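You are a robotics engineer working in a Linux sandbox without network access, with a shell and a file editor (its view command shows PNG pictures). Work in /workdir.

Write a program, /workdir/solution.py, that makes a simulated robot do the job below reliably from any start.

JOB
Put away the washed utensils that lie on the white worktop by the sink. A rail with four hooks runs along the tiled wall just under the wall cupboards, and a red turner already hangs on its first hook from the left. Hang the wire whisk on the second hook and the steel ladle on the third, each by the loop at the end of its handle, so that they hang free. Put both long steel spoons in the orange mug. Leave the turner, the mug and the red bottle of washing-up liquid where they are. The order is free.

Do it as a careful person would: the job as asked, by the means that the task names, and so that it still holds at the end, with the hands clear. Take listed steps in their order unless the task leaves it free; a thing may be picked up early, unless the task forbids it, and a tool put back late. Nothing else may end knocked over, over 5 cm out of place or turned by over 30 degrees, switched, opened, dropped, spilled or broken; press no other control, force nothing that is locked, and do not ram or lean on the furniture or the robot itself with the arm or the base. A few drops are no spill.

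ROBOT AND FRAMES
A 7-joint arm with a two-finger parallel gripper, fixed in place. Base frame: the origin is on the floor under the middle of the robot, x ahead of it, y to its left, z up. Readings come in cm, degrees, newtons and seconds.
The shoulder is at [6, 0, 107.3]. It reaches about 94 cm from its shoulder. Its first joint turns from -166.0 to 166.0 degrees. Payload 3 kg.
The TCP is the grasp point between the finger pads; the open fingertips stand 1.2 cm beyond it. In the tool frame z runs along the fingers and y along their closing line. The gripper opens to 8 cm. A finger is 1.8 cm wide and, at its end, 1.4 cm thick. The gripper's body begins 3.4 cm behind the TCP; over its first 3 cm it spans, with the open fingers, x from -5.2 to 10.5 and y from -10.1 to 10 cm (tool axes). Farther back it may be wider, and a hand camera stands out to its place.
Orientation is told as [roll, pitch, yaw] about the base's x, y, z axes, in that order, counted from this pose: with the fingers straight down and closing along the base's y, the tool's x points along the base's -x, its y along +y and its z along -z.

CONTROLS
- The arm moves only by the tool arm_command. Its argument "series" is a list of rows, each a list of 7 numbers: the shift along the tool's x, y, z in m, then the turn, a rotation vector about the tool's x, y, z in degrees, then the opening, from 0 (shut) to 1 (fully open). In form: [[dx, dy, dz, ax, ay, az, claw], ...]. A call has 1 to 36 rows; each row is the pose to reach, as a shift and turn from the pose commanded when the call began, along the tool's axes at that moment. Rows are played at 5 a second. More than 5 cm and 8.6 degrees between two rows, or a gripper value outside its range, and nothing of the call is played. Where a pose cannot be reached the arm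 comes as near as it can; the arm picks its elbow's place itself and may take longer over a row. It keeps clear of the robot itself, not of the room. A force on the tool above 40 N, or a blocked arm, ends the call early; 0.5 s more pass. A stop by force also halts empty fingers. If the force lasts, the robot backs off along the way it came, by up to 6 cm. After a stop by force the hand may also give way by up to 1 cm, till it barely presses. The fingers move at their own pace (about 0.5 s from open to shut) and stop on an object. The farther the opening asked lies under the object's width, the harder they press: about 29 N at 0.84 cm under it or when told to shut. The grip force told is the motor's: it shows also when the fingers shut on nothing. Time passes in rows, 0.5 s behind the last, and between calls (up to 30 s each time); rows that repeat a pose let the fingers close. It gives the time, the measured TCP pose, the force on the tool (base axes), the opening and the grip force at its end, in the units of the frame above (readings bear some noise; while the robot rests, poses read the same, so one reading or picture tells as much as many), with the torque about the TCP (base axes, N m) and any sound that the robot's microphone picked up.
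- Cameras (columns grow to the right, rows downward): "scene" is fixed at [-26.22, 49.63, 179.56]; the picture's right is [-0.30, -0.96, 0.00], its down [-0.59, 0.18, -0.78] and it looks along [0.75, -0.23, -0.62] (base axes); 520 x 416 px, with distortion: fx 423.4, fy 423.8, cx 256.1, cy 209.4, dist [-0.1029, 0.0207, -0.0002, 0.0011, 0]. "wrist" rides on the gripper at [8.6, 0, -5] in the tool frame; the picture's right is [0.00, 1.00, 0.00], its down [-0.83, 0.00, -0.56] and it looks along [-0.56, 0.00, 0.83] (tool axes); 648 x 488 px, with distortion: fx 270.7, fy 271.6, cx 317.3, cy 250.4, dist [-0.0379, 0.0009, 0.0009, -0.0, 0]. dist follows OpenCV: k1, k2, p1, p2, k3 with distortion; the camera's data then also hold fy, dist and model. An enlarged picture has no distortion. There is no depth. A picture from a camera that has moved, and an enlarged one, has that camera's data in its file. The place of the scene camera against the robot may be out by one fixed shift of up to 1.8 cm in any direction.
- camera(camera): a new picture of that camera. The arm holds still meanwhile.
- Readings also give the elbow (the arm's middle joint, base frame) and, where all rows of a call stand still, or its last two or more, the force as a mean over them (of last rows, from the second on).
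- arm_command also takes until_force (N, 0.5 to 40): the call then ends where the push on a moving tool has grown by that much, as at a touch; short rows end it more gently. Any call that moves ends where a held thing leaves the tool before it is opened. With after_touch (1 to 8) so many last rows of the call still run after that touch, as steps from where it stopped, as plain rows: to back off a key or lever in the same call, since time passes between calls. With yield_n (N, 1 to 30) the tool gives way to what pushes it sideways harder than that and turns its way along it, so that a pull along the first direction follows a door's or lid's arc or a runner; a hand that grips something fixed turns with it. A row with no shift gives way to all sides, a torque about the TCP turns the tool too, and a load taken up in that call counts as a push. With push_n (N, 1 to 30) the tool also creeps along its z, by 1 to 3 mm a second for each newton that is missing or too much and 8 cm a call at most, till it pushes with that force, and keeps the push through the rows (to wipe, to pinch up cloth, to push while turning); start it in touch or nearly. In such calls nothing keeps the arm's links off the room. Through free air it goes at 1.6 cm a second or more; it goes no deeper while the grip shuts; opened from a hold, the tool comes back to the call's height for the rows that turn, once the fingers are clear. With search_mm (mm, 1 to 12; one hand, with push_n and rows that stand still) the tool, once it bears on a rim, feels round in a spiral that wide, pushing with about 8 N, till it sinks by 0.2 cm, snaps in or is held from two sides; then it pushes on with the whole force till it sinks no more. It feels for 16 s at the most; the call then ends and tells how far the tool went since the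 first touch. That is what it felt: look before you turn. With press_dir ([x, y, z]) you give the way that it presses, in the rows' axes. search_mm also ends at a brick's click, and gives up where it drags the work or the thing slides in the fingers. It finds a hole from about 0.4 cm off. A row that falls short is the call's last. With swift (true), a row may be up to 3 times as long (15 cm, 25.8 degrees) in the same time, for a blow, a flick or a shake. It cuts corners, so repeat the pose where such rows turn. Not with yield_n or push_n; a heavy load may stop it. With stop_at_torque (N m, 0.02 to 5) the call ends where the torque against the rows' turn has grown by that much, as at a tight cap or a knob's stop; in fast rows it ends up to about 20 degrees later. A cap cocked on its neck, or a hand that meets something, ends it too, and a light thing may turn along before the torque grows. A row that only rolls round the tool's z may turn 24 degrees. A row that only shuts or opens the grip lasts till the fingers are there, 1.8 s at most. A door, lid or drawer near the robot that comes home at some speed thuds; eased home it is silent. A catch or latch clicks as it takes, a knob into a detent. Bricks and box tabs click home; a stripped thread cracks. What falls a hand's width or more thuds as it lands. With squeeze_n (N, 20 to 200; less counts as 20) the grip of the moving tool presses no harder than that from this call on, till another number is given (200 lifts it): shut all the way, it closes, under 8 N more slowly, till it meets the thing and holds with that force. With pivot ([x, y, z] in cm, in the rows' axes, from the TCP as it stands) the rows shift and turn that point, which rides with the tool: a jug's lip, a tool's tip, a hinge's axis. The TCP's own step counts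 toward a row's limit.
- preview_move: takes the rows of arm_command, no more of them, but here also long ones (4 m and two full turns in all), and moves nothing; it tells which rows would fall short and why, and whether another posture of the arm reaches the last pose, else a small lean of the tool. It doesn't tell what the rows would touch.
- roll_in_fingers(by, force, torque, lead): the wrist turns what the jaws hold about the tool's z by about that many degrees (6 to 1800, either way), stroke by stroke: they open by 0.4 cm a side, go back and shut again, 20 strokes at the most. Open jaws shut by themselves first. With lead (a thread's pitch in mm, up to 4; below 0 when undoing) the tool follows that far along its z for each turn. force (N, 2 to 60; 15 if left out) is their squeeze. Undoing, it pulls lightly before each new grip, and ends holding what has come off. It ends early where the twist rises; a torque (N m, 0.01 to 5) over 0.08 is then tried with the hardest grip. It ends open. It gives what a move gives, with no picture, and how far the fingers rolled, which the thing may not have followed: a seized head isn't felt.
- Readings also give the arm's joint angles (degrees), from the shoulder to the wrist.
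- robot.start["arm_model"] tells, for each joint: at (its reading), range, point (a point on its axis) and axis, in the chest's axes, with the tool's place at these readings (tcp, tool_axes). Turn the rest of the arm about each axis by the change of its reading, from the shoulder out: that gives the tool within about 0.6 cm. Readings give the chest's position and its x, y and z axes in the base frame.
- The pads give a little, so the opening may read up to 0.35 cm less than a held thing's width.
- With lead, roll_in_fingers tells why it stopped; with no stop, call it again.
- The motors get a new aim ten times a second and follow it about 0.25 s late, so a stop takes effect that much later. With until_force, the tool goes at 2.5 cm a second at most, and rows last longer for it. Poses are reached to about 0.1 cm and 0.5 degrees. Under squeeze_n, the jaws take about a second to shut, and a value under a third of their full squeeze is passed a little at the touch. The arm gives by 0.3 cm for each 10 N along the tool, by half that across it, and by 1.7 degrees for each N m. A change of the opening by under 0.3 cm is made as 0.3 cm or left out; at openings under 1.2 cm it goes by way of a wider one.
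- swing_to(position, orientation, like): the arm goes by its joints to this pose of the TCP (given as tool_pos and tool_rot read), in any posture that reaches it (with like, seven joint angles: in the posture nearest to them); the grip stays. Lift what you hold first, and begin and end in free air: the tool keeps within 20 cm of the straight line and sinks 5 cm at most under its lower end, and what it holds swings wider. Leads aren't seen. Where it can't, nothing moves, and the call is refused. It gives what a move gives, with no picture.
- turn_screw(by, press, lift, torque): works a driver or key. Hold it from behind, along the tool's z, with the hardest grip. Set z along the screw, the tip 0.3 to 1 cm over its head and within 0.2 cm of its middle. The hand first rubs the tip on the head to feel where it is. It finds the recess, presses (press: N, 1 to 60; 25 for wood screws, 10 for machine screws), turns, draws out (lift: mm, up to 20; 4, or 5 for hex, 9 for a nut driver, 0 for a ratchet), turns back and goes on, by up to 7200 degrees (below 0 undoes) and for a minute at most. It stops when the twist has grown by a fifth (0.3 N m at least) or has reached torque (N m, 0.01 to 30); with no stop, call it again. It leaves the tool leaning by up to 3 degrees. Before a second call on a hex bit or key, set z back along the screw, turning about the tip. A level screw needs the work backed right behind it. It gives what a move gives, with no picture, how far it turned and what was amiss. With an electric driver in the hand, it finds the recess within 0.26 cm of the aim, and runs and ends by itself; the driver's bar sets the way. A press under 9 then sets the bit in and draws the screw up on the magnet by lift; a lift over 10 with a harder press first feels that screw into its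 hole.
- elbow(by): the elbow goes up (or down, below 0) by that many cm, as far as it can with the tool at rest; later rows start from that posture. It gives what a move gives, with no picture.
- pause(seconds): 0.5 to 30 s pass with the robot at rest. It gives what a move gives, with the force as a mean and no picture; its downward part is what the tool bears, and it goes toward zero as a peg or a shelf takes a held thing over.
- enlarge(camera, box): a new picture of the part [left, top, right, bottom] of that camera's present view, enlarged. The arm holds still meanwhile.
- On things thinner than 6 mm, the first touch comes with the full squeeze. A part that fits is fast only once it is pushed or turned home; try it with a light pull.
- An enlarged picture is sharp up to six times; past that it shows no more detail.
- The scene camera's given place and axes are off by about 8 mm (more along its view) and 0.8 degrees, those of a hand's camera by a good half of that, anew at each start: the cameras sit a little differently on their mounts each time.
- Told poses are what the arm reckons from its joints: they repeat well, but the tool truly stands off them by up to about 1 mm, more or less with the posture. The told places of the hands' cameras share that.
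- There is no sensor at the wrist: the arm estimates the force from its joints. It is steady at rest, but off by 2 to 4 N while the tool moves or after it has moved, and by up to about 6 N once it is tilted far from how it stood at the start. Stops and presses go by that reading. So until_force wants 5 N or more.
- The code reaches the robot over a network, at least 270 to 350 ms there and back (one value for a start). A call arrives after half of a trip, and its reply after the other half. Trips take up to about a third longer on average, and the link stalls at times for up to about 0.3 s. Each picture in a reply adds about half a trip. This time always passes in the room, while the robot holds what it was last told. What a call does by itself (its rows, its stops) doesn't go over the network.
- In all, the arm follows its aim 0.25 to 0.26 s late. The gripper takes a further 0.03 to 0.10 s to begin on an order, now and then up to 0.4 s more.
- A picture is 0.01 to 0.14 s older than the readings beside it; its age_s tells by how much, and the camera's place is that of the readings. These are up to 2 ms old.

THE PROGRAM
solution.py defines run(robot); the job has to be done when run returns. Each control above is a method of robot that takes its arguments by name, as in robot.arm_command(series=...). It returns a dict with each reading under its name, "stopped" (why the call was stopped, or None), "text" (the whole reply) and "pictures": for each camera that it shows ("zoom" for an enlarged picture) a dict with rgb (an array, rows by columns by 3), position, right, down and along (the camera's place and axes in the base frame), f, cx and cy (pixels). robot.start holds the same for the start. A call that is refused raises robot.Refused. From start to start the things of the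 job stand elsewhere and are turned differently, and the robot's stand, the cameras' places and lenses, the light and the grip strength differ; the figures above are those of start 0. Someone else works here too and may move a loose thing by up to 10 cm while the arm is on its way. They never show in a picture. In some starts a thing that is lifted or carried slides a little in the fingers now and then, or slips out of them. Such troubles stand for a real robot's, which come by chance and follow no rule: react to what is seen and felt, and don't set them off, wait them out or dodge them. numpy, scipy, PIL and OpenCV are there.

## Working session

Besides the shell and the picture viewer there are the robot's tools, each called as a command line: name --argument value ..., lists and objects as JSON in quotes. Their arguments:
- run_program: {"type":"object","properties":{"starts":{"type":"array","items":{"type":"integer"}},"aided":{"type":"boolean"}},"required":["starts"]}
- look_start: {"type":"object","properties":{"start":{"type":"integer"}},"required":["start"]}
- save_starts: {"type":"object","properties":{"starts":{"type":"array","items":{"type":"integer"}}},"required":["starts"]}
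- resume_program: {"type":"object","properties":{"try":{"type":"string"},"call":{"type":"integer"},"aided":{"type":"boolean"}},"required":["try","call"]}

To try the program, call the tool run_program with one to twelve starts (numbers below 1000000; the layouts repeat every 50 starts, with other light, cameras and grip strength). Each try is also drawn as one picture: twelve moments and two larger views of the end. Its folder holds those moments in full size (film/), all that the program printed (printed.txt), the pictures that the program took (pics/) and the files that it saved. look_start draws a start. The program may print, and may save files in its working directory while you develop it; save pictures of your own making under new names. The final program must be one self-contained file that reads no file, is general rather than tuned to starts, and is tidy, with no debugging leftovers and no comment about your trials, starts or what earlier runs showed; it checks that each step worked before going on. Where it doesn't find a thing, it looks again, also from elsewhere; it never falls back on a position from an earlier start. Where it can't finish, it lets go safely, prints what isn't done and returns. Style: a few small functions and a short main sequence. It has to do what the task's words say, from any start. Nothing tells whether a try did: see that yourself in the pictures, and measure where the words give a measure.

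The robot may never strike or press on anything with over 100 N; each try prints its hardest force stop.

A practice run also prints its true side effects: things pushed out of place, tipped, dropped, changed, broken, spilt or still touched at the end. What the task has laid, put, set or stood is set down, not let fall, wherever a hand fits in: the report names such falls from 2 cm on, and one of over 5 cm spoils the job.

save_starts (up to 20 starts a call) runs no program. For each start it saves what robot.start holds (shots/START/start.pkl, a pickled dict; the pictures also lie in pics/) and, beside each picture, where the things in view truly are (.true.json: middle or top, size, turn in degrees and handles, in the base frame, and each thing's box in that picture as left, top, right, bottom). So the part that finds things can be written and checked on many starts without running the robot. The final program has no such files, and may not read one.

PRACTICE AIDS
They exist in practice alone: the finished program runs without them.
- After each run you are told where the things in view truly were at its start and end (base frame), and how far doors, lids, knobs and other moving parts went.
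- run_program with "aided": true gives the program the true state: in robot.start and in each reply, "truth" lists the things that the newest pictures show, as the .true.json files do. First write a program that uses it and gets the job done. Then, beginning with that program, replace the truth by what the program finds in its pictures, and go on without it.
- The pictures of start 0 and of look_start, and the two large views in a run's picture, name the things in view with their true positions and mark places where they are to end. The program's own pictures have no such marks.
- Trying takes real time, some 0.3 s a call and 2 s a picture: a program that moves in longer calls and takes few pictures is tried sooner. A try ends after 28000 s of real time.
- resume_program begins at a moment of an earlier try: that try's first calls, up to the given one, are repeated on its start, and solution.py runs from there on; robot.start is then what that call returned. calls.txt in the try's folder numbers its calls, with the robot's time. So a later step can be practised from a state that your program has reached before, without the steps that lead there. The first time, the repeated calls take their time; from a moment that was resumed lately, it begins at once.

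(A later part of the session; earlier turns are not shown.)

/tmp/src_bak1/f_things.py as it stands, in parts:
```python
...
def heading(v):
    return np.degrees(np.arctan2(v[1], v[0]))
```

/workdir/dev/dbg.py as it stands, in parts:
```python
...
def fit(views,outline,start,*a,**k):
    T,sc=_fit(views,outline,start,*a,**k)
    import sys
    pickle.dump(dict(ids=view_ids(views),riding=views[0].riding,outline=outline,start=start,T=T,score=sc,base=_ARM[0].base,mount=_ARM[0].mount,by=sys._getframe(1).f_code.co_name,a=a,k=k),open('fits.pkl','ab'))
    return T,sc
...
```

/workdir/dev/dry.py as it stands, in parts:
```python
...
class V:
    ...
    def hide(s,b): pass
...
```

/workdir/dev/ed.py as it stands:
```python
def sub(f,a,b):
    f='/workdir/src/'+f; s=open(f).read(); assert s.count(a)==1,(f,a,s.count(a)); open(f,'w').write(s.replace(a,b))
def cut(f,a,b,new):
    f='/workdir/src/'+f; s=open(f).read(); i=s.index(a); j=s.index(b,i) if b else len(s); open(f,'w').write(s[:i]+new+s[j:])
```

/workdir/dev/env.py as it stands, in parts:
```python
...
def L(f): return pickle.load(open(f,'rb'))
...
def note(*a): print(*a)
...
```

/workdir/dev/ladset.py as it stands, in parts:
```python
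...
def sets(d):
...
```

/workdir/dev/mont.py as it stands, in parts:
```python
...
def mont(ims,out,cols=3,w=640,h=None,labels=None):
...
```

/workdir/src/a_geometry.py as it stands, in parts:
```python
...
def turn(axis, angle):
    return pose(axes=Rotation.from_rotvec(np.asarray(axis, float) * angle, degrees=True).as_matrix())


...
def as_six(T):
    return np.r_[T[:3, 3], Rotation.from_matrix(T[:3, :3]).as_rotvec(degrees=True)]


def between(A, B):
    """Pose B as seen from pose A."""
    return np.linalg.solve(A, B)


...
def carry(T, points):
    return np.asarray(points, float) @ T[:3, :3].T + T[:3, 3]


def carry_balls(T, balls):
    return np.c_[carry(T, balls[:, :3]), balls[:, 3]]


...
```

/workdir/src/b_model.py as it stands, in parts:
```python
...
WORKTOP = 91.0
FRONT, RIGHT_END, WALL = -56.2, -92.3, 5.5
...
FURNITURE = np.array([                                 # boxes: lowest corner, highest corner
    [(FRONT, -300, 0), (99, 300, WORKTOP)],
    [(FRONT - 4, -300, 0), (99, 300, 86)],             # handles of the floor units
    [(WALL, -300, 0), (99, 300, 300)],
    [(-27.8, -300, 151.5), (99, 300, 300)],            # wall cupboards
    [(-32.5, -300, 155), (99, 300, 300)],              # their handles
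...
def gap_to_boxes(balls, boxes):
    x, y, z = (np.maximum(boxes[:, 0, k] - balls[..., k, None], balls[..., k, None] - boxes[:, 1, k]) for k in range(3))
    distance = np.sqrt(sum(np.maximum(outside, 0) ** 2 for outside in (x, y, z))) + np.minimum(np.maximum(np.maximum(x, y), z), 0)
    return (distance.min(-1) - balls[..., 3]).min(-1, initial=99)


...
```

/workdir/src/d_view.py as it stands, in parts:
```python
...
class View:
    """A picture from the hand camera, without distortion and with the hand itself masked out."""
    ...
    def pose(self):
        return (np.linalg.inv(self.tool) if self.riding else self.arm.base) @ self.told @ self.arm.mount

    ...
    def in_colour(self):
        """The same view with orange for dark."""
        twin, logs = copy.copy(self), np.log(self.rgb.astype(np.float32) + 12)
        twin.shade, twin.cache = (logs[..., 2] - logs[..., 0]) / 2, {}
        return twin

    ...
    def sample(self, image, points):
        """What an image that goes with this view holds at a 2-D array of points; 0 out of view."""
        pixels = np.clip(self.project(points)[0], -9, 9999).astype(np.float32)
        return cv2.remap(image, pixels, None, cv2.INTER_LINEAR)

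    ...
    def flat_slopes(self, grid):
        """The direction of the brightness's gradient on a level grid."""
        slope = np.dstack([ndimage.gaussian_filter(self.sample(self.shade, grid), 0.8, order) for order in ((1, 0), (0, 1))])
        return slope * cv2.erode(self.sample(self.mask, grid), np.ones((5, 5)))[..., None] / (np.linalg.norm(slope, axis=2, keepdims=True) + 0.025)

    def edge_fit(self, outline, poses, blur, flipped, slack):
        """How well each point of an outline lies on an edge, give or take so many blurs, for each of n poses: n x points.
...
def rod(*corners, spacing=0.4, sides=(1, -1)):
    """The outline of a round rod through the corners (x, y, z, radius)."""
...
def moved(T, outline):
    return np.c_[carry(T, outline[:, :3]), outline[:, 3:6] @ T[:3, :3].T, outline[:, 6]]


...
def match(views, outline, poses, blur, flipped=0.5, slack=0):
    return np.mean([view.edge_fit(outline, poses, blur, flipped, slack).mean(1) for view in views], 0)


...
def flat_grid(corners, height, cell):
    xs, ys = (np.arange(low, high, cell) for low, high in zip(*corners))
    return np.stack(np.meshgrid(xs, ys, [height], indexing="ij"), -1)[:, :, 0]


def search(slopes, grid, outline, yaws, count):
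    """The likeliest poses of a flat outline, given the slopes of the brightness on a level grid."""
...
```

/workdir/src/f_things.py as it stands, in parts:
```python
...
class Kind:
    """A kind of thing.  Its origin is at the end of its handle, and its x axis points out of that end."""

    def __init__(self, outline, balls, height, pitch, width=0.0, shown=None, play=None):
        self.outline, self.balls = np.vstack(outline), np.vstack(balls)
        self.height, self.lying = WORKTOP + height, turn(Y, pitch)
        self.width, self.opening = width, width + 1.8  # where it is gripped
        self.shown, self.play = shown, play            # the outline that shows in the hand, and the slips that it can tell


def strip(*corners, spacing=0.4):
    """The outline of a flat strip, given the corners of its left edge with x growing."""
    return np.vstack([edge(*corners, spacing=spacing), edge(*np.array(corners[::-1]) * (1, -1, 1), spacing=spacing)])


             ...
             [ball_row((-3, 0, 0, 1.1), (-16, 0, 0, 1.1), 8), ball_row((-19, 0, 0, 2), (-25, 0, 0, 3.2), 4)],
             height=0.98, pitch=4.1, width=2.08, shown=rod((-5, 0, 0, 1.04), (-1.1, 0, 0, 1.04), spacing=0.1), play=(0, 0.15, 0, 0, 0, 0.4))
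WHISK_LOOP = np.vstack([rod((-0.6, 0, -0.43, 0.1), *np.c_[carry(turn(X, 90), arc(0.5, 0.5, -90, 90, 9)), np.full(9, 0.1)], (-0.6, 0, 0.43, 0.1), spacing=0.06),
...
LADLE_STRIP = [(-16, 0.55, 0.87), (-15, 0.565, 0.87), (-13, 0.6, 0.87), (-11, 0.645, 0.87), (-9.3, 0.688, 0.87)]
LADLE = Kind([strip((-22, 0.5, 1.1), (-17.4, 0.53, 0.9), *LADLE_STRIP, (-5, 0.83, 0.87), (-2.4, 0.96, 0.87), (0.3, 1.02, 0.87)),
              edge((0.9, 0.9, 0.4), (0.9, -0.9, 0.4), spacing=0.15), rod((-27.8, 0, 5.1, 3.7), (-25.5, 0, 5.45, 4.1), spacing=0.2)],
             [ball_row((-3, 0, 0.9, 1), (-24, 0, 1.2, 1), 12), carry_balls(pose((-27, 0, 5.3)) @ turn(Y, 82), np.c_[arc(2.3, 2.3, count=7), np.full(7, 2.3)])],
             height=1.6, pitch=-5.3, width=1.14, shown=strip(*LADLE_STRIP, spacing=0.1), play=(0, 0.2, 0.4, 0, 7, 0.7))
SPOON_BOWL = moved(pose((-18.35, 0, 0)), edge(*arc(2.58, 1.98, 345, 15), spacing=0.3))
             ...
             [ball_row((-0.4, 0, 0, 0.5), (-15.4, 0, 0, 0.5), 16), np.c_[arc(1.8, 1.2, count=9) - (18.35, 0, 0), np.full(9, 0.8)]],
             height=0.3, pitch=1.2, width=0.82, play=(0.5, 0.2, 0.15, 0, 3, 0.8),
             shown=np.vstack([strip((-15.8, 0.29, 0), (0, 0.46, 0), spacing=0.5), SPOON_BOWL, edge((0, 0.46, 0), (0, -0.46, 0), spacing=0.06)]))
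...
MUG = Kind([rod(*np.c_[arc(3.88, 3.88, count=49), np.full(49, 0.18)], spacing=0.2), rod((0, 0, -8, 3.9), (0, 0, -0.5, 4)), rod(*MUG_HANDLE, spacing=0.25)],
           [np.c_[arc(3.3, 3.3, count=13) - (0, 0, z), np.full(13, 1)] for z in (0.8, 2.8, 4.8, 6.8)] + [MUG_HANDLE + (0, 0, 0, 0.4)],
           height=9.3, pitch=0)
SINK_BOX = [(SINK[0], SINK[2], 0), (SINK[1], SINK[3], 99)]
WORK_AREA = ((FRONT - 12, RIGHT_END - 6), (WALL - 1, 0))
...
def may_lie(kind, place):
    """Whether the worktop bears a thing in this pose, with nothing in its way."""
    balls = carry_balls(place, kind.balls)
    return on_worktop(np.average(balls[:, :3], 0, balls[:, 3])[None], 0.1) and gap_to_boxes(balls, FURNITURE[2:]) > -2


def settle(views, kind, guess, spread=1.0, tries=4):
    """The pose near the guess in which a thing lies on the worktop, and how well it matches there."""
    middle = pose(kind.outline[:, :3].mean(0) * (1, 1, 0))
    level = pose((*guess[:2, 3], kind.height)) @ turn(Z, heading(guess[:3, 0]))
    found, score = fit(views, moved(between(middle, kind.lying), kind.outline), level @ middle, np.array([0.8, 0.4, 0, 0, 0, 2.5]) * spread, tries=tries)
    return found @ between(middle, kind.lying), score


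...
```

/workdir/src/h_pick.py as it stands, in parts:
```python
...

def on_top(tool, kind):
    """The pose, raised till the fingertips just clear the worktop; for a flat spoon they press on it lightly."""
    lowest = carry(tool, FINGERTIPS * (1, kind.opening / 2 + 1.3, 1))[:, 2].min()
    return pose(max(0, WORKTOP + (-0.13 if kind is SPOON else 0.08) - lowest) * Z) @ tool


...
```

View /workdir/v/a.png

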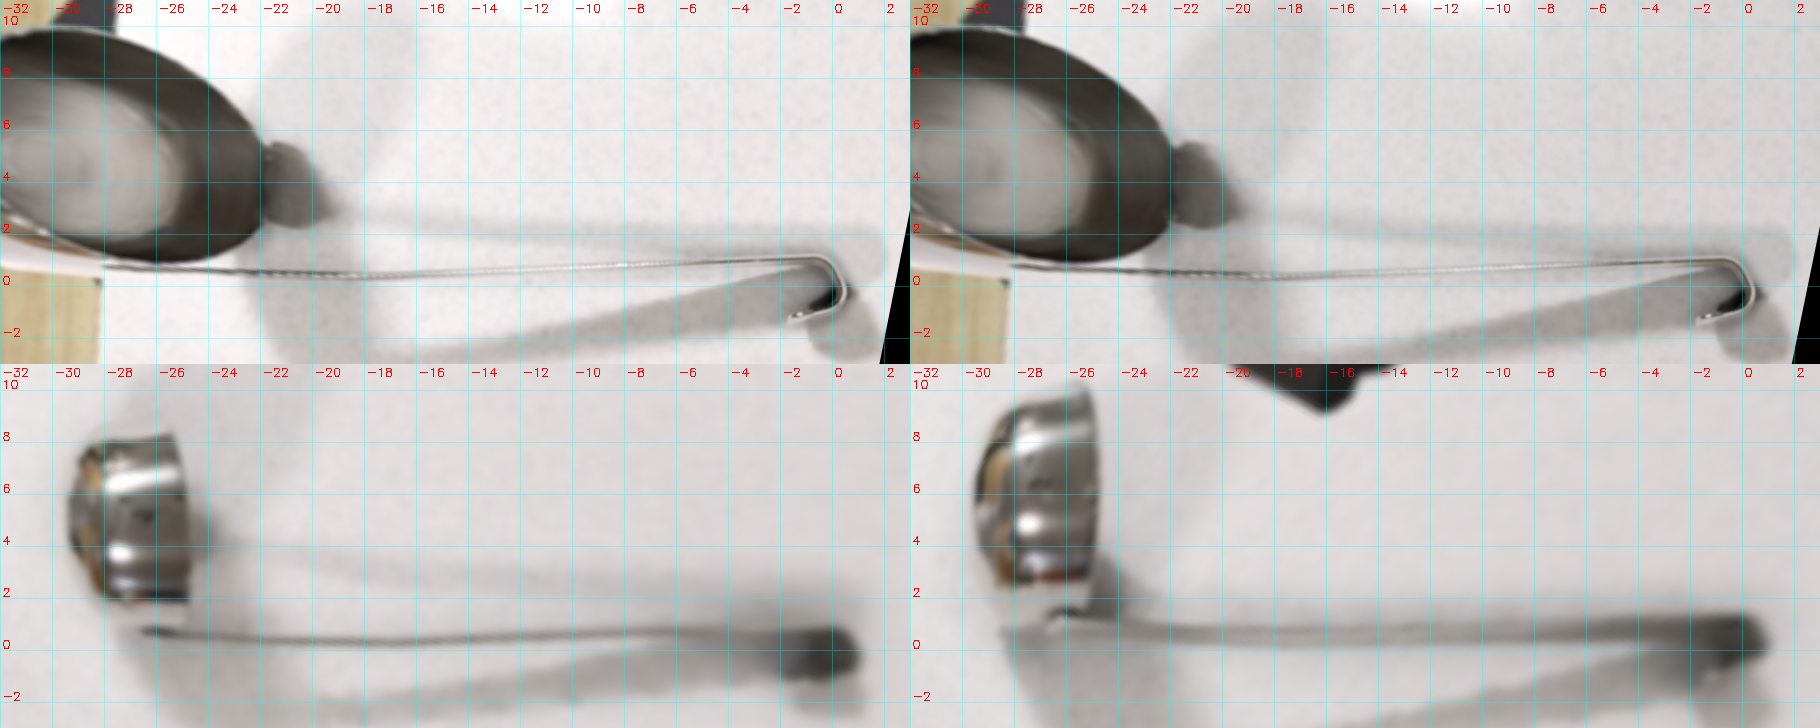

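```bash
cd /workdir/dev && grep -n "\.height\|\.lying\|roll_of" ../src/*.py *.py | grep -v "^t_\|^ex\|^hang" | cut -c1-190
```

```text
../src/f_things.py:10:        self.height, self.lying = WORKTOP + height, turn(Y, pitch)
../src/f_things.py:58:    level = pose((*guess[:2, 3], kind.height)) @ turn(Z, heading(guess[:3, 0]))
../src/f_things.py:59:    found, score = fit(views, moved(between(middle, kind.lying), kind.outline), level @ middle, np.array([0.8, 0.4, 0, 0, 0, 2.5]) * spread, tries=tries)
../src/f_things.py:60:    return found @ between(middle, kind.lying), score
../src/f_things.py:75:    grid = flat_grid(WORK_AREA, kind.height + np.median(carry(kind.lying, kind.outline[:, :3])[:, 2]), 0.35)
../src/h_pick.py:15:    roll = roll_of(place)
../src/h_pick.py:26:def roll_of(place):
../src/h_pick.py:95:    note("loop", score, place[:3, 3], roll_of(place), view_ids(views))
../src/h_pick.py:142:    kind, roll = KINDS[name], turn(X, roll_of(place))
../src/h_pick.py:178:                pose((x, y, kind.height)) @ turn(Z, yaw) @ pose(13 * X) @ kind.lying @ turn(X, roll))
dry.py:17:            T=t_find.truth_pose(base,t); T[2,3]=KINDS[n].height; P[n]=T@KINDS[n].lying
dry.py:86:    T=T if name!='whisk' else T@turn(X,-roll_of(T))
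ladset.py:27:            views,arm.base,arm.mount,T=S[k]; print(r,k,as_six(T),roll_of(T))
```

```bash
cd /workdir/dev && python - <<'E'
from ed import *
cut('f_things.py','    def __init__(self, outline, balls, height','        self.width, self.opening','''    def __init__(self, outline, balls, rests, width=0.0, shown=None, play=None):
        self.outline, self.balls = np.vstack(outline), np.vstack(balls)
        self.rests = [pose((WORKTOP + height) * Z) @ turn(Y, pitch) @ turn(X, roll) for height, pitch, roll in rests]  # the usual one first
''')
cut('f_things.py','def strip(','WHISK =','''def strip(*corners, spacing=0.4, rim=1e-4):
    """The outline of a flat strip, given the corners of its left edge with x growing."""
    left = np.array([(x, y - rim, z, rim) for x, y, z in corners])
    return np.vstack([rod(*side, spacing=spacing, sides=(1,)) for side in (left, left[::-1] * (1, -1, 1, 1))])


''')
sub('f_things.py','height=0.98, pitch=4.1,','[(0.98, 4.1, 0)],')
sub('f_things.py','(0.3, 1.02, 0.87)),','(0.3, 1.02, 0.87), rim=0.1),')
sub('f_things.py','''             height=1.6, pitch=-5.3, width''','''             [(1.6, -5.3, 0), (1, 19, 180), *LADLE_ROLLED, *LADLE_ROLLED * (1, 1, -1)],
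             width''')
sub('f_things.py','LADLE = Kind(','''LADLE_ROLLED = np.array([(1.6, -4.3, 30), (1.55, -1.3, 54), (1.2, 5, 84), (1.3, 11.6, 115), (1.3, 16.8, 150)])
LADLE_BOWL = np.array([-26.5, 0, 5.3])
LADLE = Kind(''')
sub('f_things.py','height=0.3, pitch=1.2,','[(0.3, 1.2, 0)],')
sub('f_things.py','height=9.3, pitch=0)','[(9.3, 0, 0)])')
cut('f_things.py','def settle(',None,'''def level(place):
    """The frame on the floor under a thing, with its heading."""
    return pose(place[:3, 3] * (1, 1, 0)) @ turn(Z, heading(place[:3, 0]))


def roll_of(place):
    """By how much a thing is rolled about its handle."""
    return np.degrees(np.arctan2(place[2, 1], place[2, 2]))


def shown_to(view, place):
    """A thing's pose, mirrored if the camera sees its underside: there the edges of a flat strip change sides."""
    return place @ np.diag([1, np.sign(between(place, view.pose)[2, 3] - 0.87), 1, 1])


def settle(view, kind, guess, spread=1.0, tries=4):
    """The pose near the guess in which a thing lies on the worktop, and how well it matches there."""
    middle = level(guess) @ pose(kind.outline[:, :3].mean(0) * (1, 1, 0) + WORKTOP * Z)
    outline = moved(between(middle, shown_to(view, guess)), kind.outline)
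    found, score = fit([view], outline, middle, np.array([0.8, 0.4, 0, 0, 0, 2.5]) * spread, tries=tries)
    return found @ between(middle, guess), score


def likeness(views, kind, place):
    """How well a thing in this pose agrees with the views; the weakest quarter of its outline counts most."""
    outline = kind.outline
    shown = sum(view.sample(view.mask, carry(place, outline[None, :, :3]))[0].astype(float) for view in views)
    scores = sum(view.edge_fit(outline, shown_to(view, place)[None], 1.1, 0.5, 1)[0] for view in views) / np.maximum(shown, 1)
    left = outline[:, 1] + outline[:, 3] * outline[:, 6] > 0
    quarters = 2 * left + (outline[:, 0] > np.median(outline[:, 0]))
    return (scores.mean() + min(scores[quarters == k].mean() for k in range(4))) / 2


def bare_grid(height):
    """A level grid over the worktop, and which of its cells are clear of the furniture and of the worktop's edges."""
    grid = flat_grid(WORK_AREA, height, 0.35)
    bare = gap_to_boxes(np.dstack([grid, np.ones(grid.shape[:2])])[:, :, None], np.r_[FURNITURE[2:], [SINK_BOX]]) > 0
    return grid, bare & (np.abs(grid[..., 0] - FRONT) > 1) & (grid[..., 1] > RIGHT_END + 1)


def flat_guesses(views, kind):
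    """The likeliest poses of a thing that lies in its usual way, each with the view that suggests it."""
    grid, bare = bare_grid(np.median(carry(kind.rests[0], kind.outline[:, :3])[:, 2]))
    return [(view, level(guess) @ kind.rests[0]) for view in views
            for guess in search(view.flat_slopes(grid) * bare[..., None], grid, kind.outline, range(0, 360, 3), 3)]


def ladle_guesses(views):
    """The same for the ladle, which may have rolled on its bowl; that is one of the darkest round patches."""
    grid, bare = bare_grid(WORKTOP + 4.3)
    shown = [view.sample(view.mask, grid) * bare for view in views]
    dark = [np.minimum(cv2.morphologyEx(view.sample(view.shade, grid), cv2.MORPH_BLACKHAT, np.ones((33, 33))), 0.6) for view in views]
    patches = ndimage.gaussian_filter(sum(a * b for a, b in zip(shown, dark)) / np.maximum(sum(shown), 1), 6)
    around = [turn(Z, yaw) @ pose(-carry(rest, LADLE_BOWL) * (1, 1, 0)) @ rest for rest in LADLE.rests for yaw in np.arange(0, 360, 2.5)]
    guesses = []
    for _ in range(3):
        j, i = cv2.minMaxLoc(patches)[3]
        note("patch", patches[i, j], grid[i, j])
        cv2.circle(patches, (j, i), 16, 0, -1)
        poses = pose(grid[i, j] * (1, 1, 0)) @ around
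        for view in views:
            scores = match([view], LADLE.outline, np.array([shown_to(view, place) for place in poses]), 1.1, slack=4)
            guesses += [(scores[k], view, poses[k]) for k in np.argsort(-scores)[:4]]
    return [(view, place) for _, view, place in sorted(guesses, key=lambda guess: -guess[0])[:16]]


def spot(views, kind):
    """The pose in which a thing of this kind most likely lies on the worktop, and how well it matches."""
    guesses = ladle_guesses(views) if kind is LADLE else flat_guesses(views, kind)
    found = [settle(view, kind, guess, 0.6, 1)[0] for view, guess in guesses]
    return max(((place, likeness(views, kind, place) * may_lie(kind, place)) for place in found), key=lambda one: one[1])
''')
cut('h_pick.py','def roll_of(','def on_top','')
E
cat > t_spot.py <<'E'
from ladset import *
import env
pat=[]
env.note=lambda *a: pat.append(a[1:])
for d in sys.argv[1:]:
    for d in sorted(glob.glob('../runs/'+d)):
        arm,vs,S=sets(d); last=[]
        for k,(views,arm.base,arm.mount,T) in enumerate(S):
            if len(views)<4: continue
            key=None if T is None else (round(roll_of(T)),round(T[0,3]))
            last.append(key)
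            if last.count(key)>2: continue
            m,sc=spot([v.in_colour() for v in views],MUG)
            if sc>.4:
                for v in views: v.hide(carry_balls(m,MUG.balls))
            pat.clear(); t=time.time(); P,sc=spot(views,LADLE)
            print(d[-11:],k,'%.0fs'%(time.time()-t),'patches',' '.join('%.2f%s'%(p,'*' if T is not None and np.linalg.norm((g-carry(T,LADLE_BOWL))[:2])<3 else '') for p,g in pat),'score %.2f roll %.0f'%(sc,roll_of(P)),
                  'NONE %s'%P[:2,3] if T is None else 'true roll %.0f err %s like %.2f'%(roll_of(T),as_six(between(level(T),level(P)))[[0,1,5]],likeness(views,LADLE,T)),flush=True)
E
export OMP_NUM_THREADS=1 OPENBLAS_NUM_THREADS=1; python t_spot.py '031*' > /tmp/ka.txt & python t_spot.py 032_start5[146789] 032_start60; wait; cat /tmp/ka.txt
```

```text
032_start51 0 3s patches 0.59 0.48 0.45 score 0.19 roll -84 true roll 0 err [-11.28  -0.83  -2.99] like 0.61
032_start51 1 3s patches 0.60 0.54 0.45 score 0.00 roll -115 NONE [-89.53  -6.45]
032_start54 0 2s patches 0.58 0.45 0.44* score 0.58 roll 30 true roll 0 err [-0.99 -0.01 -0.83] like 0.39
032_start54 1 3s patches 0.59 0.59 0.52 score 0.00 roll -54 true roll -28 err [ 23.94 -35.45 -67.4 ] like 0.69
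032_start54 2 3s patches 0.45 0.42* 0.41 score 0.82 roll -54 true roll -52 err [-0.38 -0.46 -0.1 ] like 0.37
032_start54 3 3s patches 0.59 0.59 0.56 score 0.27 roll 84 true roll -52 err [ -14.72   -0.42 -179.7 ] like 0.39
032_start54 4 2s patches 0.43 0.42* 0.42 score 0.88 roll -54 true roll -52 err [-0.29 -0.39  0.32] like 0.34
032_start54 7 3s patches 0.59 0.59 0.54 score 0.00 roll 84 true roll -88 err [-37.93 -21.1  -94.35] like 0.39
032_start54 8 3s patches 0.56 0.49 0.49 score 0.00 roll -115 true roll -88 err [-50.88  -1.98 118.11] like 0.51
032_start56 0 3s patches 0.59 0.53 0.51 score 0.23 roll 115 true roll 0 err [-13.79  11.99  12.17] like 0.59
032_start56 1 3s patches 0.59 0.58 0.51 score 0.43 roll 30 true roll 0 err [-30.04  -0.73 179.79] like 0.47
032_start56 2 3s patches 0.59 0.53 0.51 score 0.32 roll -115 true roll -88 err [-11.07  -0.63  -1.57] like 0.48
032_start56 3 3s patches 0.59 0.57 0.50 score 0.00 roll -115 true roll -88 err [-59.4   39.32 135.45] like 0.31
032_start57 0 3s patches 0.58 0.57 0.54 score 0.00 roll 84 true roll 0 err [-18.84 -16.88 -28.44] like 0.71
032_start57 1 3s patches 0.59 0.57 0.52 score 0.32 roll -115 true roll 0 err [-7.32 -0.44  5.67] like 0.56
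032_start57 2 3s patches 0.57 0.53 0.48 score 0.00 roll -84 NONE [-72.13 -29.17]
032_start58 0 2s patches 0.57 0.47 0.46 score 0.00 roll 0 true roll 0 err [-40.93  29.06  87.32] like 0.29
032_start58 1 3s patches 0.56 0.53 0.51 score 0.00 roll 84 true roll 4 err [ -69.72   -5.14 -177.45] like 0.30
032_start58 2 3s patches 0.48 0.46 0.43 score 0.00 roll -84 NONE [-55.22 -54.93]
032_start58 3 3s patches 0.58 0.53 0.51 score 0.52 roll -150 NONE [-23.83 -53.79]
032_start59 0 2s patches 0.59 0.56 0.51 score 0.35 roll 84 true roll 0 err [-7.32  1.07  5.1 ] like 0.56
032_start59 1 3s patches 0.59 0.59 0.50 score 0.00 roll -115 NONE [-83.56   3.6 ]
032_start59 2 3s patches 0.59 0.53 0.51 score 0.00 roll 84 NONE [-55.28 -68.33]
032_start60 0 2s patches 0.59 0.57 0.46* score 0.63 roll 0 true roll 0 err [-0.75 -0.31 -0.42] like 0.59
032_start60 1 2s patches 0.60 0.58 0.52 score 0.00 roll -84 true roll 0 err [-67.14   2.26 177.  ] like 0.62
032_start60 2 2s patches 0.51 0.44 0.42 score 0.00 roll -115 NONE [-55.93 -54.72]
032_start60 3 3s patches 0.58 0.49 0.47 score 0.00 roll 84 NONE [-55.67 -70.24]
031_start55 0 3s patches 0.46 0.45* 0.38 score 0.68 roll 0 true roll 0 err [-0.56 -0.34  0.33] like 0.50
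031_start55 1 3s patches 0.59 0.58 0.52 score 0.20 roll -30 true roll 0 err [-10.76  -1.13  -3.58] like 0.69
031_start55 2 3s patches 0.46 0.40 0.38 score 0.00 roll -84 NONE [-55.34 -51.81]
031_start55 3 3s patches 0.59 0.58 0.52 score 0.00 roll 84 NONE [-55.46 -47.21]
031_start64 0 3s patches 0.60 0.59 0.48 score 0.00 roll 54 true roll 0 err [-34.67 -74.82 -90.75] like 0.57
031_start64 1 3s patches 0.58 0.53 0.50 score 0.00 roll 84 NONE [-55.45 -86.64]
031_start68 0 2s patches 0.49 0.45* 0.43 score 0.65 roll 0 true roll 0 err [-0.26 -0.02  0.04] like 0.63
031_start68 1 3s patches 0.51 0.49* 0.45 score 0.72 roll 0 true roll 0 err [-0.43 -0.21 -0.51] like 0.65
031_start68 2 3s patches 0.45 0.40* 0.34 score 0.64 roll 0 true roll 2 err [0.15 0.36 0.7 ] like 0.52
031_start68 3 3s patches 0.53 0.44 0.42 score 0.29 roll -54 NONE [-17.51 -70.17]
031_start72 0 2s patches 0.47* 0.47 0.40 score 0.66 roll 0 true roll 0 err [-0.47 -0.04  0.15] like 0.61
031_start72 1 3s patches 0.59 0.59 0.52 score 0.00 roll -84 true roll 0 err [-64.52  24.07 144.91] like 0.79
031_start72 2 3s patches 0.58 0.53 0.51 score 0.00 roll 84 true roll 0 err [-38.21 -47.36 -92.96] like 0.74
031_start72 3 3s patches 0.59 0.57 0.53 score 0.00 roll -84 true roll 0 err [-68.98  28.71 144.58] like 0.69
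031_start72 4 2s patches 0.59 0.55 0.53 score 0.00 roll 84 NONE [-55.22 -67.56]
031_start73 0 2s patches 0.49 0.46 0.44* score 0.69 roll 0 true roll 0 err [-0.67  0.09 -0.19] like 0.66
031_start73 1 3s patches 0.59 0.54 0.50 score 0.00 roll 180 NONE [-83.78   8.65]
031_start76 0 3s patches 0.58 0.44 0.41 score 0.20 roll 84 true roll 0 err [-11.89  16.68   0.03] like 0.69
031_start76 1 3s patches 0.53 0.52 0.49 score 0.00 roll 84 true roll 0 err [-35.78 -13.83 -92.99] like 0.65
031_start76 2 3s patches 0.56 0.52 0.43 score 0.00 roll 0 NONE [-59.78 -26.62]
031_start76 3 3s patches 0.57 0.54 0.53 score 0.00 roll -84 NONE [-55.34  10.41]
```

```bash
cd /workdir/dev && cat > t_patch.py <<'E'
from ladset import *
ims=[];lab=[]
for a in sys.argv[1:]:
    r,ks=a.split(':'); arm,vs,S=sets('../runs/'+r.replace('_','_start'))
    for k in map(int,ks.split(',')):
        views,arm.base,arm.mount,T=S[k]
        m,sc=spot([v.in_colour() for v in views],MUG)
        if sc>.4:
            for v in views: v.hide(carry_balls(m,MUG.balls))
        grid, bare = bare_grid(WORKTOP + 4.3); bare&=grid[...,0]>FRONT
        shown = np.array([view.sample(view.mask, grid) * bare for view in views])
        dark = np.array([np.minimum(cv2.morphologyEx(view.sample(view.shade, grid), cv2.MORPH_BLACKHAT, np.ones((33, 33))), 0.6) for view in views])
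        mean=(shown*dark).sum(0)/np.maximum(shown.sum(0),1)
        least=np.where(shown,dark,.6).min(0)*(shown.sum(0)>1)
        p=ndimage.gaussian_filter(least,6); j,i=cv2.minMaxLoc(p)[3]
        print(a,k,p.max(),grid[i,j],None if T is None else carry(T,LADLE_BOWL))
        for im in (mean,least,p): ims.append(np.dstack([(im[::-1,::-1]/.6*255).astype(np.uint8)]*3)); lab.append(r+' %d'%k)
mont(ims,'/workdir/v/a.png',6,300,225,labels=lab)
E
python t_patch.py 032_54:1,3,7 032_56:1,2 032_58:0,1,3 031_72:1 031_76:0
```

```text
032_54:1,3,7 1 0.33484197 [-16.05 -12.2   95.3 ] [-16.87  -8.99  95.22]
032_54:1,3,7 3 0.3584045 [-30.4 -79.4  95.3] [-21.1  -23.66  94.99]
032_54:1,3,7 7 0.3400193 [-28.65 -79.75  95.3 ] [-48.3  -21.29  94.94]
032_56:1,2 1 0.4505137 [-25.85 -23.05  95.3 ] [-48.51 -24.14  95.52]
032_56:1,2 2 0.25953 [-47.2  -22.35  95.3 ] [-47.28 -21.46  94.94]
032_58:0,1,3 0 0.33138594 [-33.2  -78.35  95.3 ] [-48.88 -23.77  95.52]
032_58:0,1,3 1 0.3135156 [-30.75 -75.2   95.3 ] [-41.88 -25.88  95.53]
032_58:0,1,3 3 0.29912663 [  4.25 -29.35  95.3 ] None
031_72:1 1 0.28829512 [-24.45 -20.6   95.3 ] [-46.15 -19.91  95.52]
031_76:0 0 0.25464654 [-29.7  -75.55  95.3 ] [-46.6  -22.26  95.52]
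```

View /workdir/v/a.png

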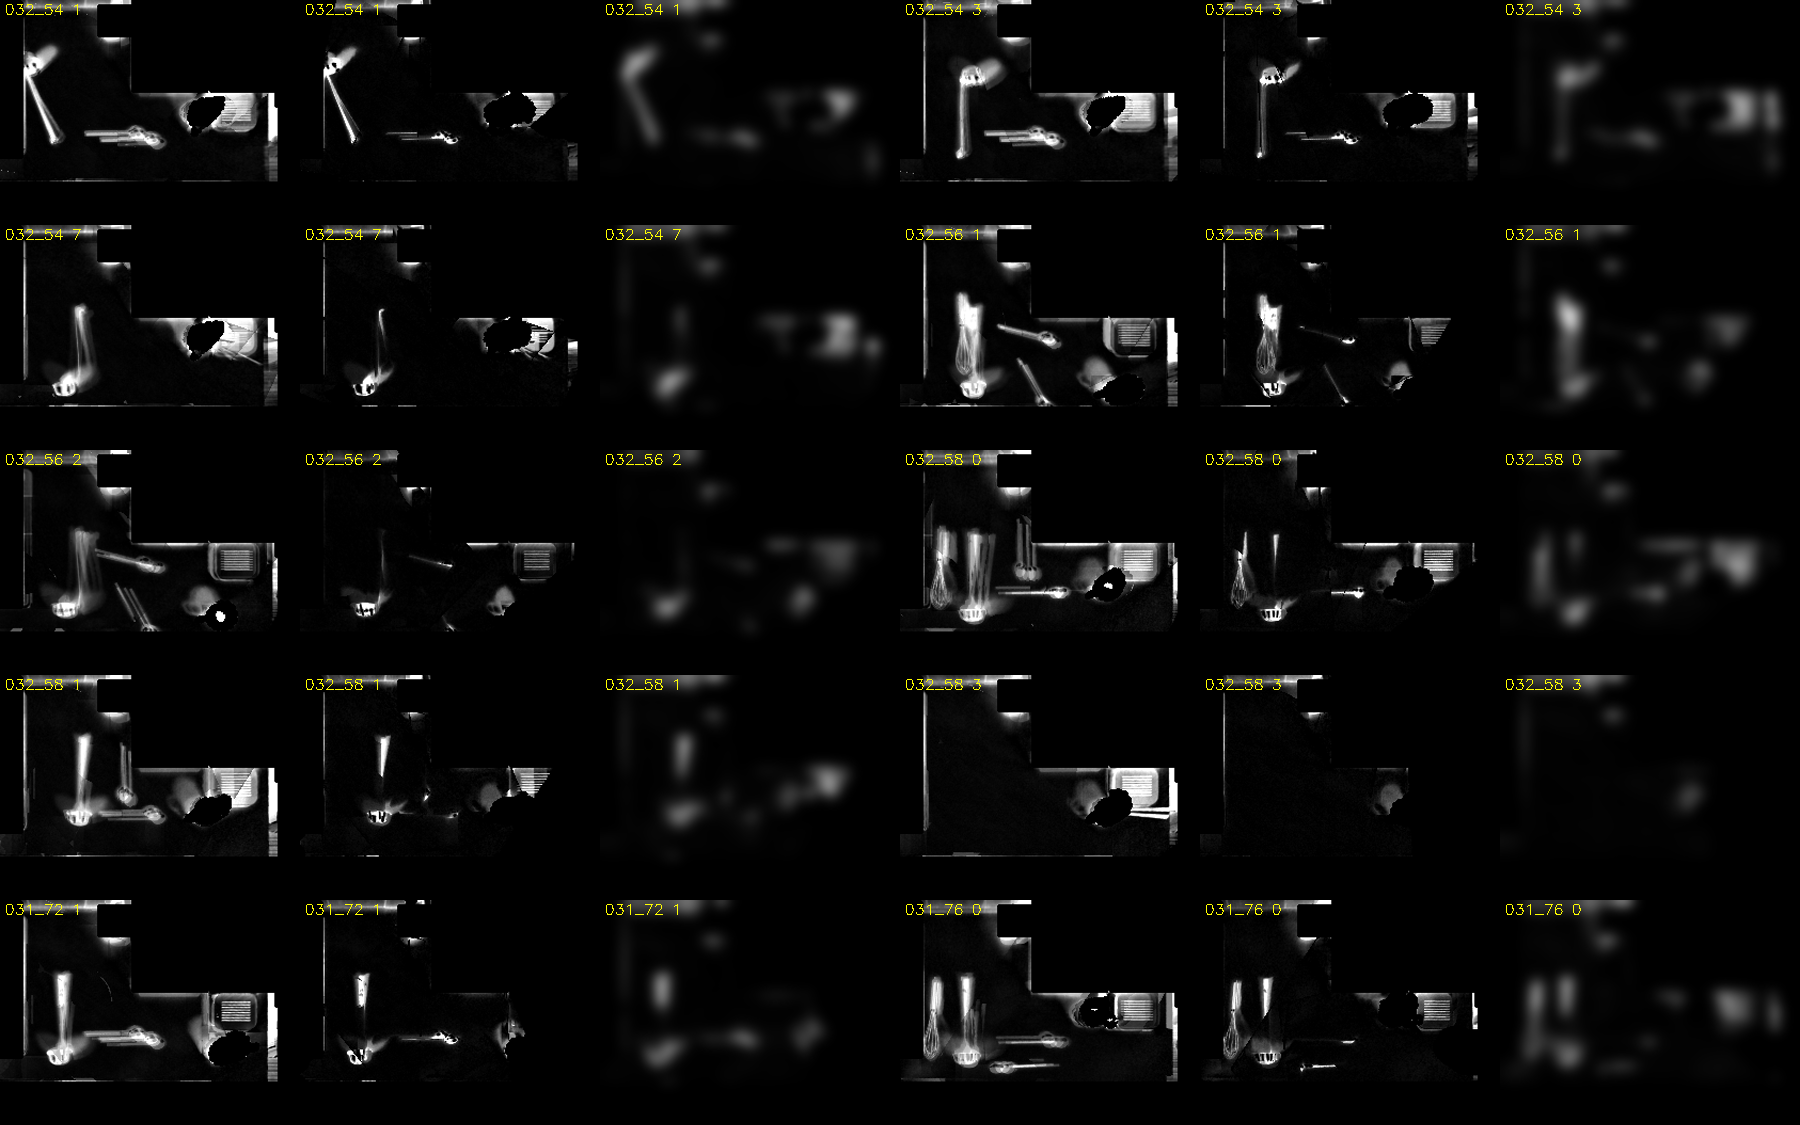

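```bash
cd /workdir/dev && python - <<'E'
from ed import *
cut('f_things.py','def bare_grid(',None,'''def spot(views, kind):
    """The pose in which a thing of this kind most likely lies on the worktop, and how well it matches."""
    found = []
    for rest in kind.rests:
        outline = moved(rest, kind.outline)
        grid = flat_grid(WORK_AREA, np.median(outline[:, 2]), 0.35)
        bare = gap_to_boxes(np.dstack([grid, np.ones(grid.shape[:2])])[:, :, None], np.r_[FURNITURE[2:], [SINK_BOX]]) > 0
        bare &= (np.abs(grid[..., 0] - FRONT) > 1) & (grid[..., 1] > RIGHT_END + 1)
        outline = moved(rest @ np.diag([1, np.sign(rest[2, 2]), 1, 1]), kind.outline)
        found += [settle(view, kind, level(guess) @ rest, 0.6, 1)[0] for view in views
                  for guess in search(view.flat_slopes(grid) * bare[..., None], grid, outline, range(0, 360, 3), 3)]
    return max(((place, likeness(views, kind, place) * may_lie(kind, place)) for place in found), key=lambda one: one[1])
''')
E
cat > t_spot.py <<'E'
from ladset import *
import env
rec=[]
_l=env.likeness
def lk(views,kind,place):
    s=_l(views,kind,place); rec.append((s*may_lie(kind,place),place)); return s
env.likeness=lk
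for d in sys.argv[1:]:
    for d in sorted(glob.glob('../runs/'+d)):
        arm,vs,S=sets(d); last=[]
        for k,(views,arm.base,arm.mount,T) in enumerate(S):
            if len(views)<4: continue
            key=None if T is None else (round(roll_of(T)/10),round(T[0,3]/3))
            last.append(key)
            if last.count(key)>(2 if key and key[0] else 1): continue
            m,sc=spot([v.in_colour() for v in views],MUG)
            if sc>.4:
                for v in views: v.hide(carry_balls(m,MUG.balls))
            rec.clear(); t=time.time(); P,sc=spot(views,LADLE)
            good=lambda P: T is not None and np.abs(as_six(between(level(T),level(P)))[[0,1,5]]/(3,2,8)).max()<1
            per={}
            for s,Q in rec:
                if good(Q): per[round(roll_of(Q))]=round(max(s,per.get(round(roll_of(Q)),0)),2)
            b=max([r for r in rec if not good(r[1])],key=lambda r:r[0])
            print(d[-11:],k,'%.0fs'%(time.time()-t),'NONE' if T is None else 'true roll %.0f'%roll_of(T),{a:float(b) for a,b in sorted(per.items(),key=lambda x:-x[1])[:3]},'bad %.2f roll %.0f'%(b[0],roll_of(b[1])),b[1][:2,3],'%.0f'%heading(b[1][:3,0]),flush=True)
E
export OMP_NUM_THREADS=1 OPENBLAS_NUM_THREADS=1; timeout 570 python t_spot.py 032_start5[46] > /tmp/ka.txt & timeout 570 python t_spot.py 032_start5[178]  032_start60; wait; cat /tmp/ka.txt
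```

```text
032_start51 0 80s true roll 0 {0: 0.65, 30: 0.6, -30: 0.59} bad 0.51 roll 115 [-44.87 -24.66] -180
032_start51 1 99s NONE {} bad 0.64 roll 115 [  5.96 -31.24] -79
032_start57 0 77s true roll 0 {0: 0.74, 30: 0.66, -30: 0.63} bad 0.62 roll 84 [-31.66 -27.67] 86
032_start57 1 96s true roll 0 {-54: 0.62, 84: 0.6, 0: 0.59} bad 0.65 roll 54 [-31.31 -28.68] 88
032_start57 2 77s NONE {} bad 0.52 roll 84 [-24.01 -66.11] -88
032_start58 0 79s true roll 0 {0: 0.67, -30: 0.63, 30: 0.6} bad 0.57 roll -84 [-41.06 -29.93] 90
032_start54 0 78s true roll 0 {-30: 0.64, -54: 0.6, 30: 0.58} bad 0.51 roll -150 [-46.43 -24.57] -174
032_start54 1 97s true roll -28 {30: 0.78, -30: 0.74, -84: 0.72} bad 0.66 roll 30 [-20.21  -8.58] 21
032_start54 2 78s true roll -52 {-54: 0.81, -84: 0.71, 54: 0.68} bad 0.68 roll 84 [-42.36 -19.94] 177
032_start54 3 98s true roll -52 {-84: 0.8, 54: 0.72, 84: 0.67} bad 0.76 roll 84 [-23.4  -19.07] 1
032_start54 7 98s true roll -88 {-84: 0.75, 84: 0.56, -54: 0.54} bad 0.79 roll 84 [-6.33 -6.05] 2
032_start54 8 79s true roll -88 {-84: 0.6, 84: 0.52, -115: 0.49} bad 0.54 roll 115 [  5.57 -29.84] -76
```

```bash
cd /workdir/dev && cat > mkset.py <<'E'
from ladset import *
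out=[]
for d in sorted(glob.glob('../runs/03[0-9]*')):
    if d.endswith('032_start53'): continue
    arm,vs,S=sets(d); last=[]
    for k,(views,arm.base,arm.mount,T) in enumerate(S):
        if len(views)<4: continue
        key=None if T is None else (round(roll_of(T)/10),round(T[0,3]/3))
        last.append(key)
        if last.count(key)>(2 if key else 1): continue
        m,sc=spot([v.in_colour() for v in views],MUG)
        if sc>.4:
            for v in views: v.hide(carry_balls(m,MUG.balls))
        a=types.SimpleNamespace(base=arm.base,mount=arm.mount)
        out.append((d[-11:]+' %d'%k,T,[{**v.__dict__,'arm':a,'cache':{}} for v in views]))
pickle.dump(out,open('/tmp/ladsets.pkl','wb')); print(len(out))
E
cat >> ladset.py <<'E'
def ladsets():
    out=[]
    for n,T,ds in L('/tmp/ladsets.pkl'):
        vs=[View.__new__(View) for _ in ds]
        for v,d in zip(vs,ds): v.__dict__.update(d)
        out.append((n,T,vs))
    return out
E
cat > t_patch.py <<'E'
from ladset import *
S=ladsets()
grid = flat_grid(WORK_AREA, WORKTOP+4.3, 0.35)
g0=flat_grid(WORK_AREA, WORKTOP, 0.35)
bare = gap_to_boxes(np.dstack([g0, np.ones(grid.shape[:2])])[:, :, None], np.r_[FURNITURE[2:], [SINK_BOX]]) > 0
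bare &= (grid[..., 0] > FRONT+1) & (grid[..., 1] > RIGHT_END + 1)
D=[]
for n,T,views in S:
    if T is None: continue
    shown = np.array([view.sample(view.mask, grid) * bare for view in views])
    dark = np.array([cv2.morphologyEx(cv2.GaussianBlur(view.sample(view.shade, grid),(0,0),.7), cv2.MORPH_BLACKHAT, np.ones((33, 33))) for view in views])
    D.append((n,T,shown,dark))
for lo,hi,how,sg in [(0,.6,'mean',6),(.25,.6,'mean',6),(.25,.6,'mean',8),(.3,.8,'mean',6),(.15,.4,'least',6),(.25,.6,'least',6),(.25,.6,'b',3),(.25,.6,'b',5),(.35,.6,'b',4)]:
    R=[];E=[]
    for n,T,shown,dark in D:
        d=np.clip((dark-lo)/(hi-lo),0,1)
        if how=='mean': m=(shown*d).sum(0)/np.maximum(shown.sum(0),1); p=ndimage.gaussian_filter(m,sg)
        elif how=='least': p=ndimage.gaussian_filter(np.where(shown,d,1).min(0)*(shown.sum(0)>1),sg)
        else: p=ndimage.gaussian_filter(np.where(shown,ndimage.gaussian_filter(d*shown,(0,sg,sg)),1).min(0)*(shown.sum(0)>1),4)
        p=p.astype(np.float32)
        for r in range(12):
            j,i=cv2.minMaxLoc(p)[3]; cv2.circle(p,(j,i),16,0,-1)
            e=carry(np.linalg.inv(level(T)),grid[i,j])-carry(between(level(T),T),LADLE_BOWL)
            if np.linalg.norm(e[:2])<4: E.append(e[:2]); break
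        R.append(r)
    E=np.array(E); print(lo,hi,how,sg,''.join('%x'%r for r in R),'err',E.mean(0),E.std(0),np.abs(E).max(0))
E
export OMP_NUM_THREADS=1 OPENBLAS_NUM_THREADS=1; python mkset.py; python t_patch.py
```

```text
Traceback (most recent call last):
  File "/workdir/dev/mkset.py", line 5, in <module>
    arm,vs,S=sets(d); last=[]
             ~~~~^^^
  File "/workdir/dev/ladset.py", line 14, in sets
    arm,vs=load_run(d); out=[]; cur=[]
           ~~~~~~~~^^^
  File "/workdir/dev/env.py", line 27, in load_run
    arm=fake_arm(L(d+'/start.pkl')); vs=[]
                 ~^^^^^^^^^^^^^^^^
  File "/workdir/dev/env.py", line 6, in L
    def L(f): return pickle.load(open(f,'rb'))
                                 ~~~~^^^^^^^^
FileNotFoundError: [Errno 2] No such file or directory: '../runs/030_start50/start.pkl'
Traceback (most recent call last):
  File "/workdir/dev/t_patch.py", line 2, in <module>
    S=ladsets()
  File "/workdir/dev/ladset.py", line 37, in ladsets
    for n,T,ds in L('/tmp/ladsets.pkl'):
                  ~^^^^^^^^^^^^^^^^^^^^
  File "/workdir/dev/env.py", line 6, in L
    def L(f): return pickle.load(open(f,'rb'))
                                 ~~~~^^^^^^^^
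FileNotFoundError: [Errno 2] No such file or directory: '/tmp/ladsets.pkl'
```

```bash
cd /workdir/dev && sed -i "s/03\[0-9\]\*/03[1-9]*/" mkset.py; export OMP_NUM_THREADS=1 OPENBLAS_NUM_THREADS=1; python mkset.py; python t_patch.py
```

```text
40
0 0.6 mean 6 00000000000000000001000000000 err [ 0.54 -0.46] [0.39 0.78] [1.63 2.81]
0.25 0.6 mean 6 00000000000000000001000000000 err [ 0.36 -0.38] [0.42 0.64] [1.4  2.21]
0.25 0.6 mean 8 00000000000000000001000000000 err [ 0.45 -0.31] [0.39 0.69] [1.4  2.21]
0.3 0.8 mean 6 00000000000000000001000000100 err [ 0.47 -0.36] [0.46 0.51] [1.58 1.44]
0.15 0.4 least 6 00400020031002000012011003101 err [ 0.37 -0.96] [0.8  0.88] [3.26 2.77]
0.25 0.6 least 6 00310010140010000012011002101 err [ 0.05 -0.42] [0.69 1.  ] [1.63 2.67]
0.25 0.6 b 3 00200010030010000002000000001 err [ 0.04 -0.41] [0.72 1.14] [1.63 2.81]
0.25 0.6 b 5 00100020020010000003000000001 err [ 0.17 -0.33] [0.75 1.16] [1.98 3.09]
0.35 0.6 b 4 00100020030010000003000000001 err [ 0.03 -0.28] [0.81 1.05] [1.98 2.75]
```

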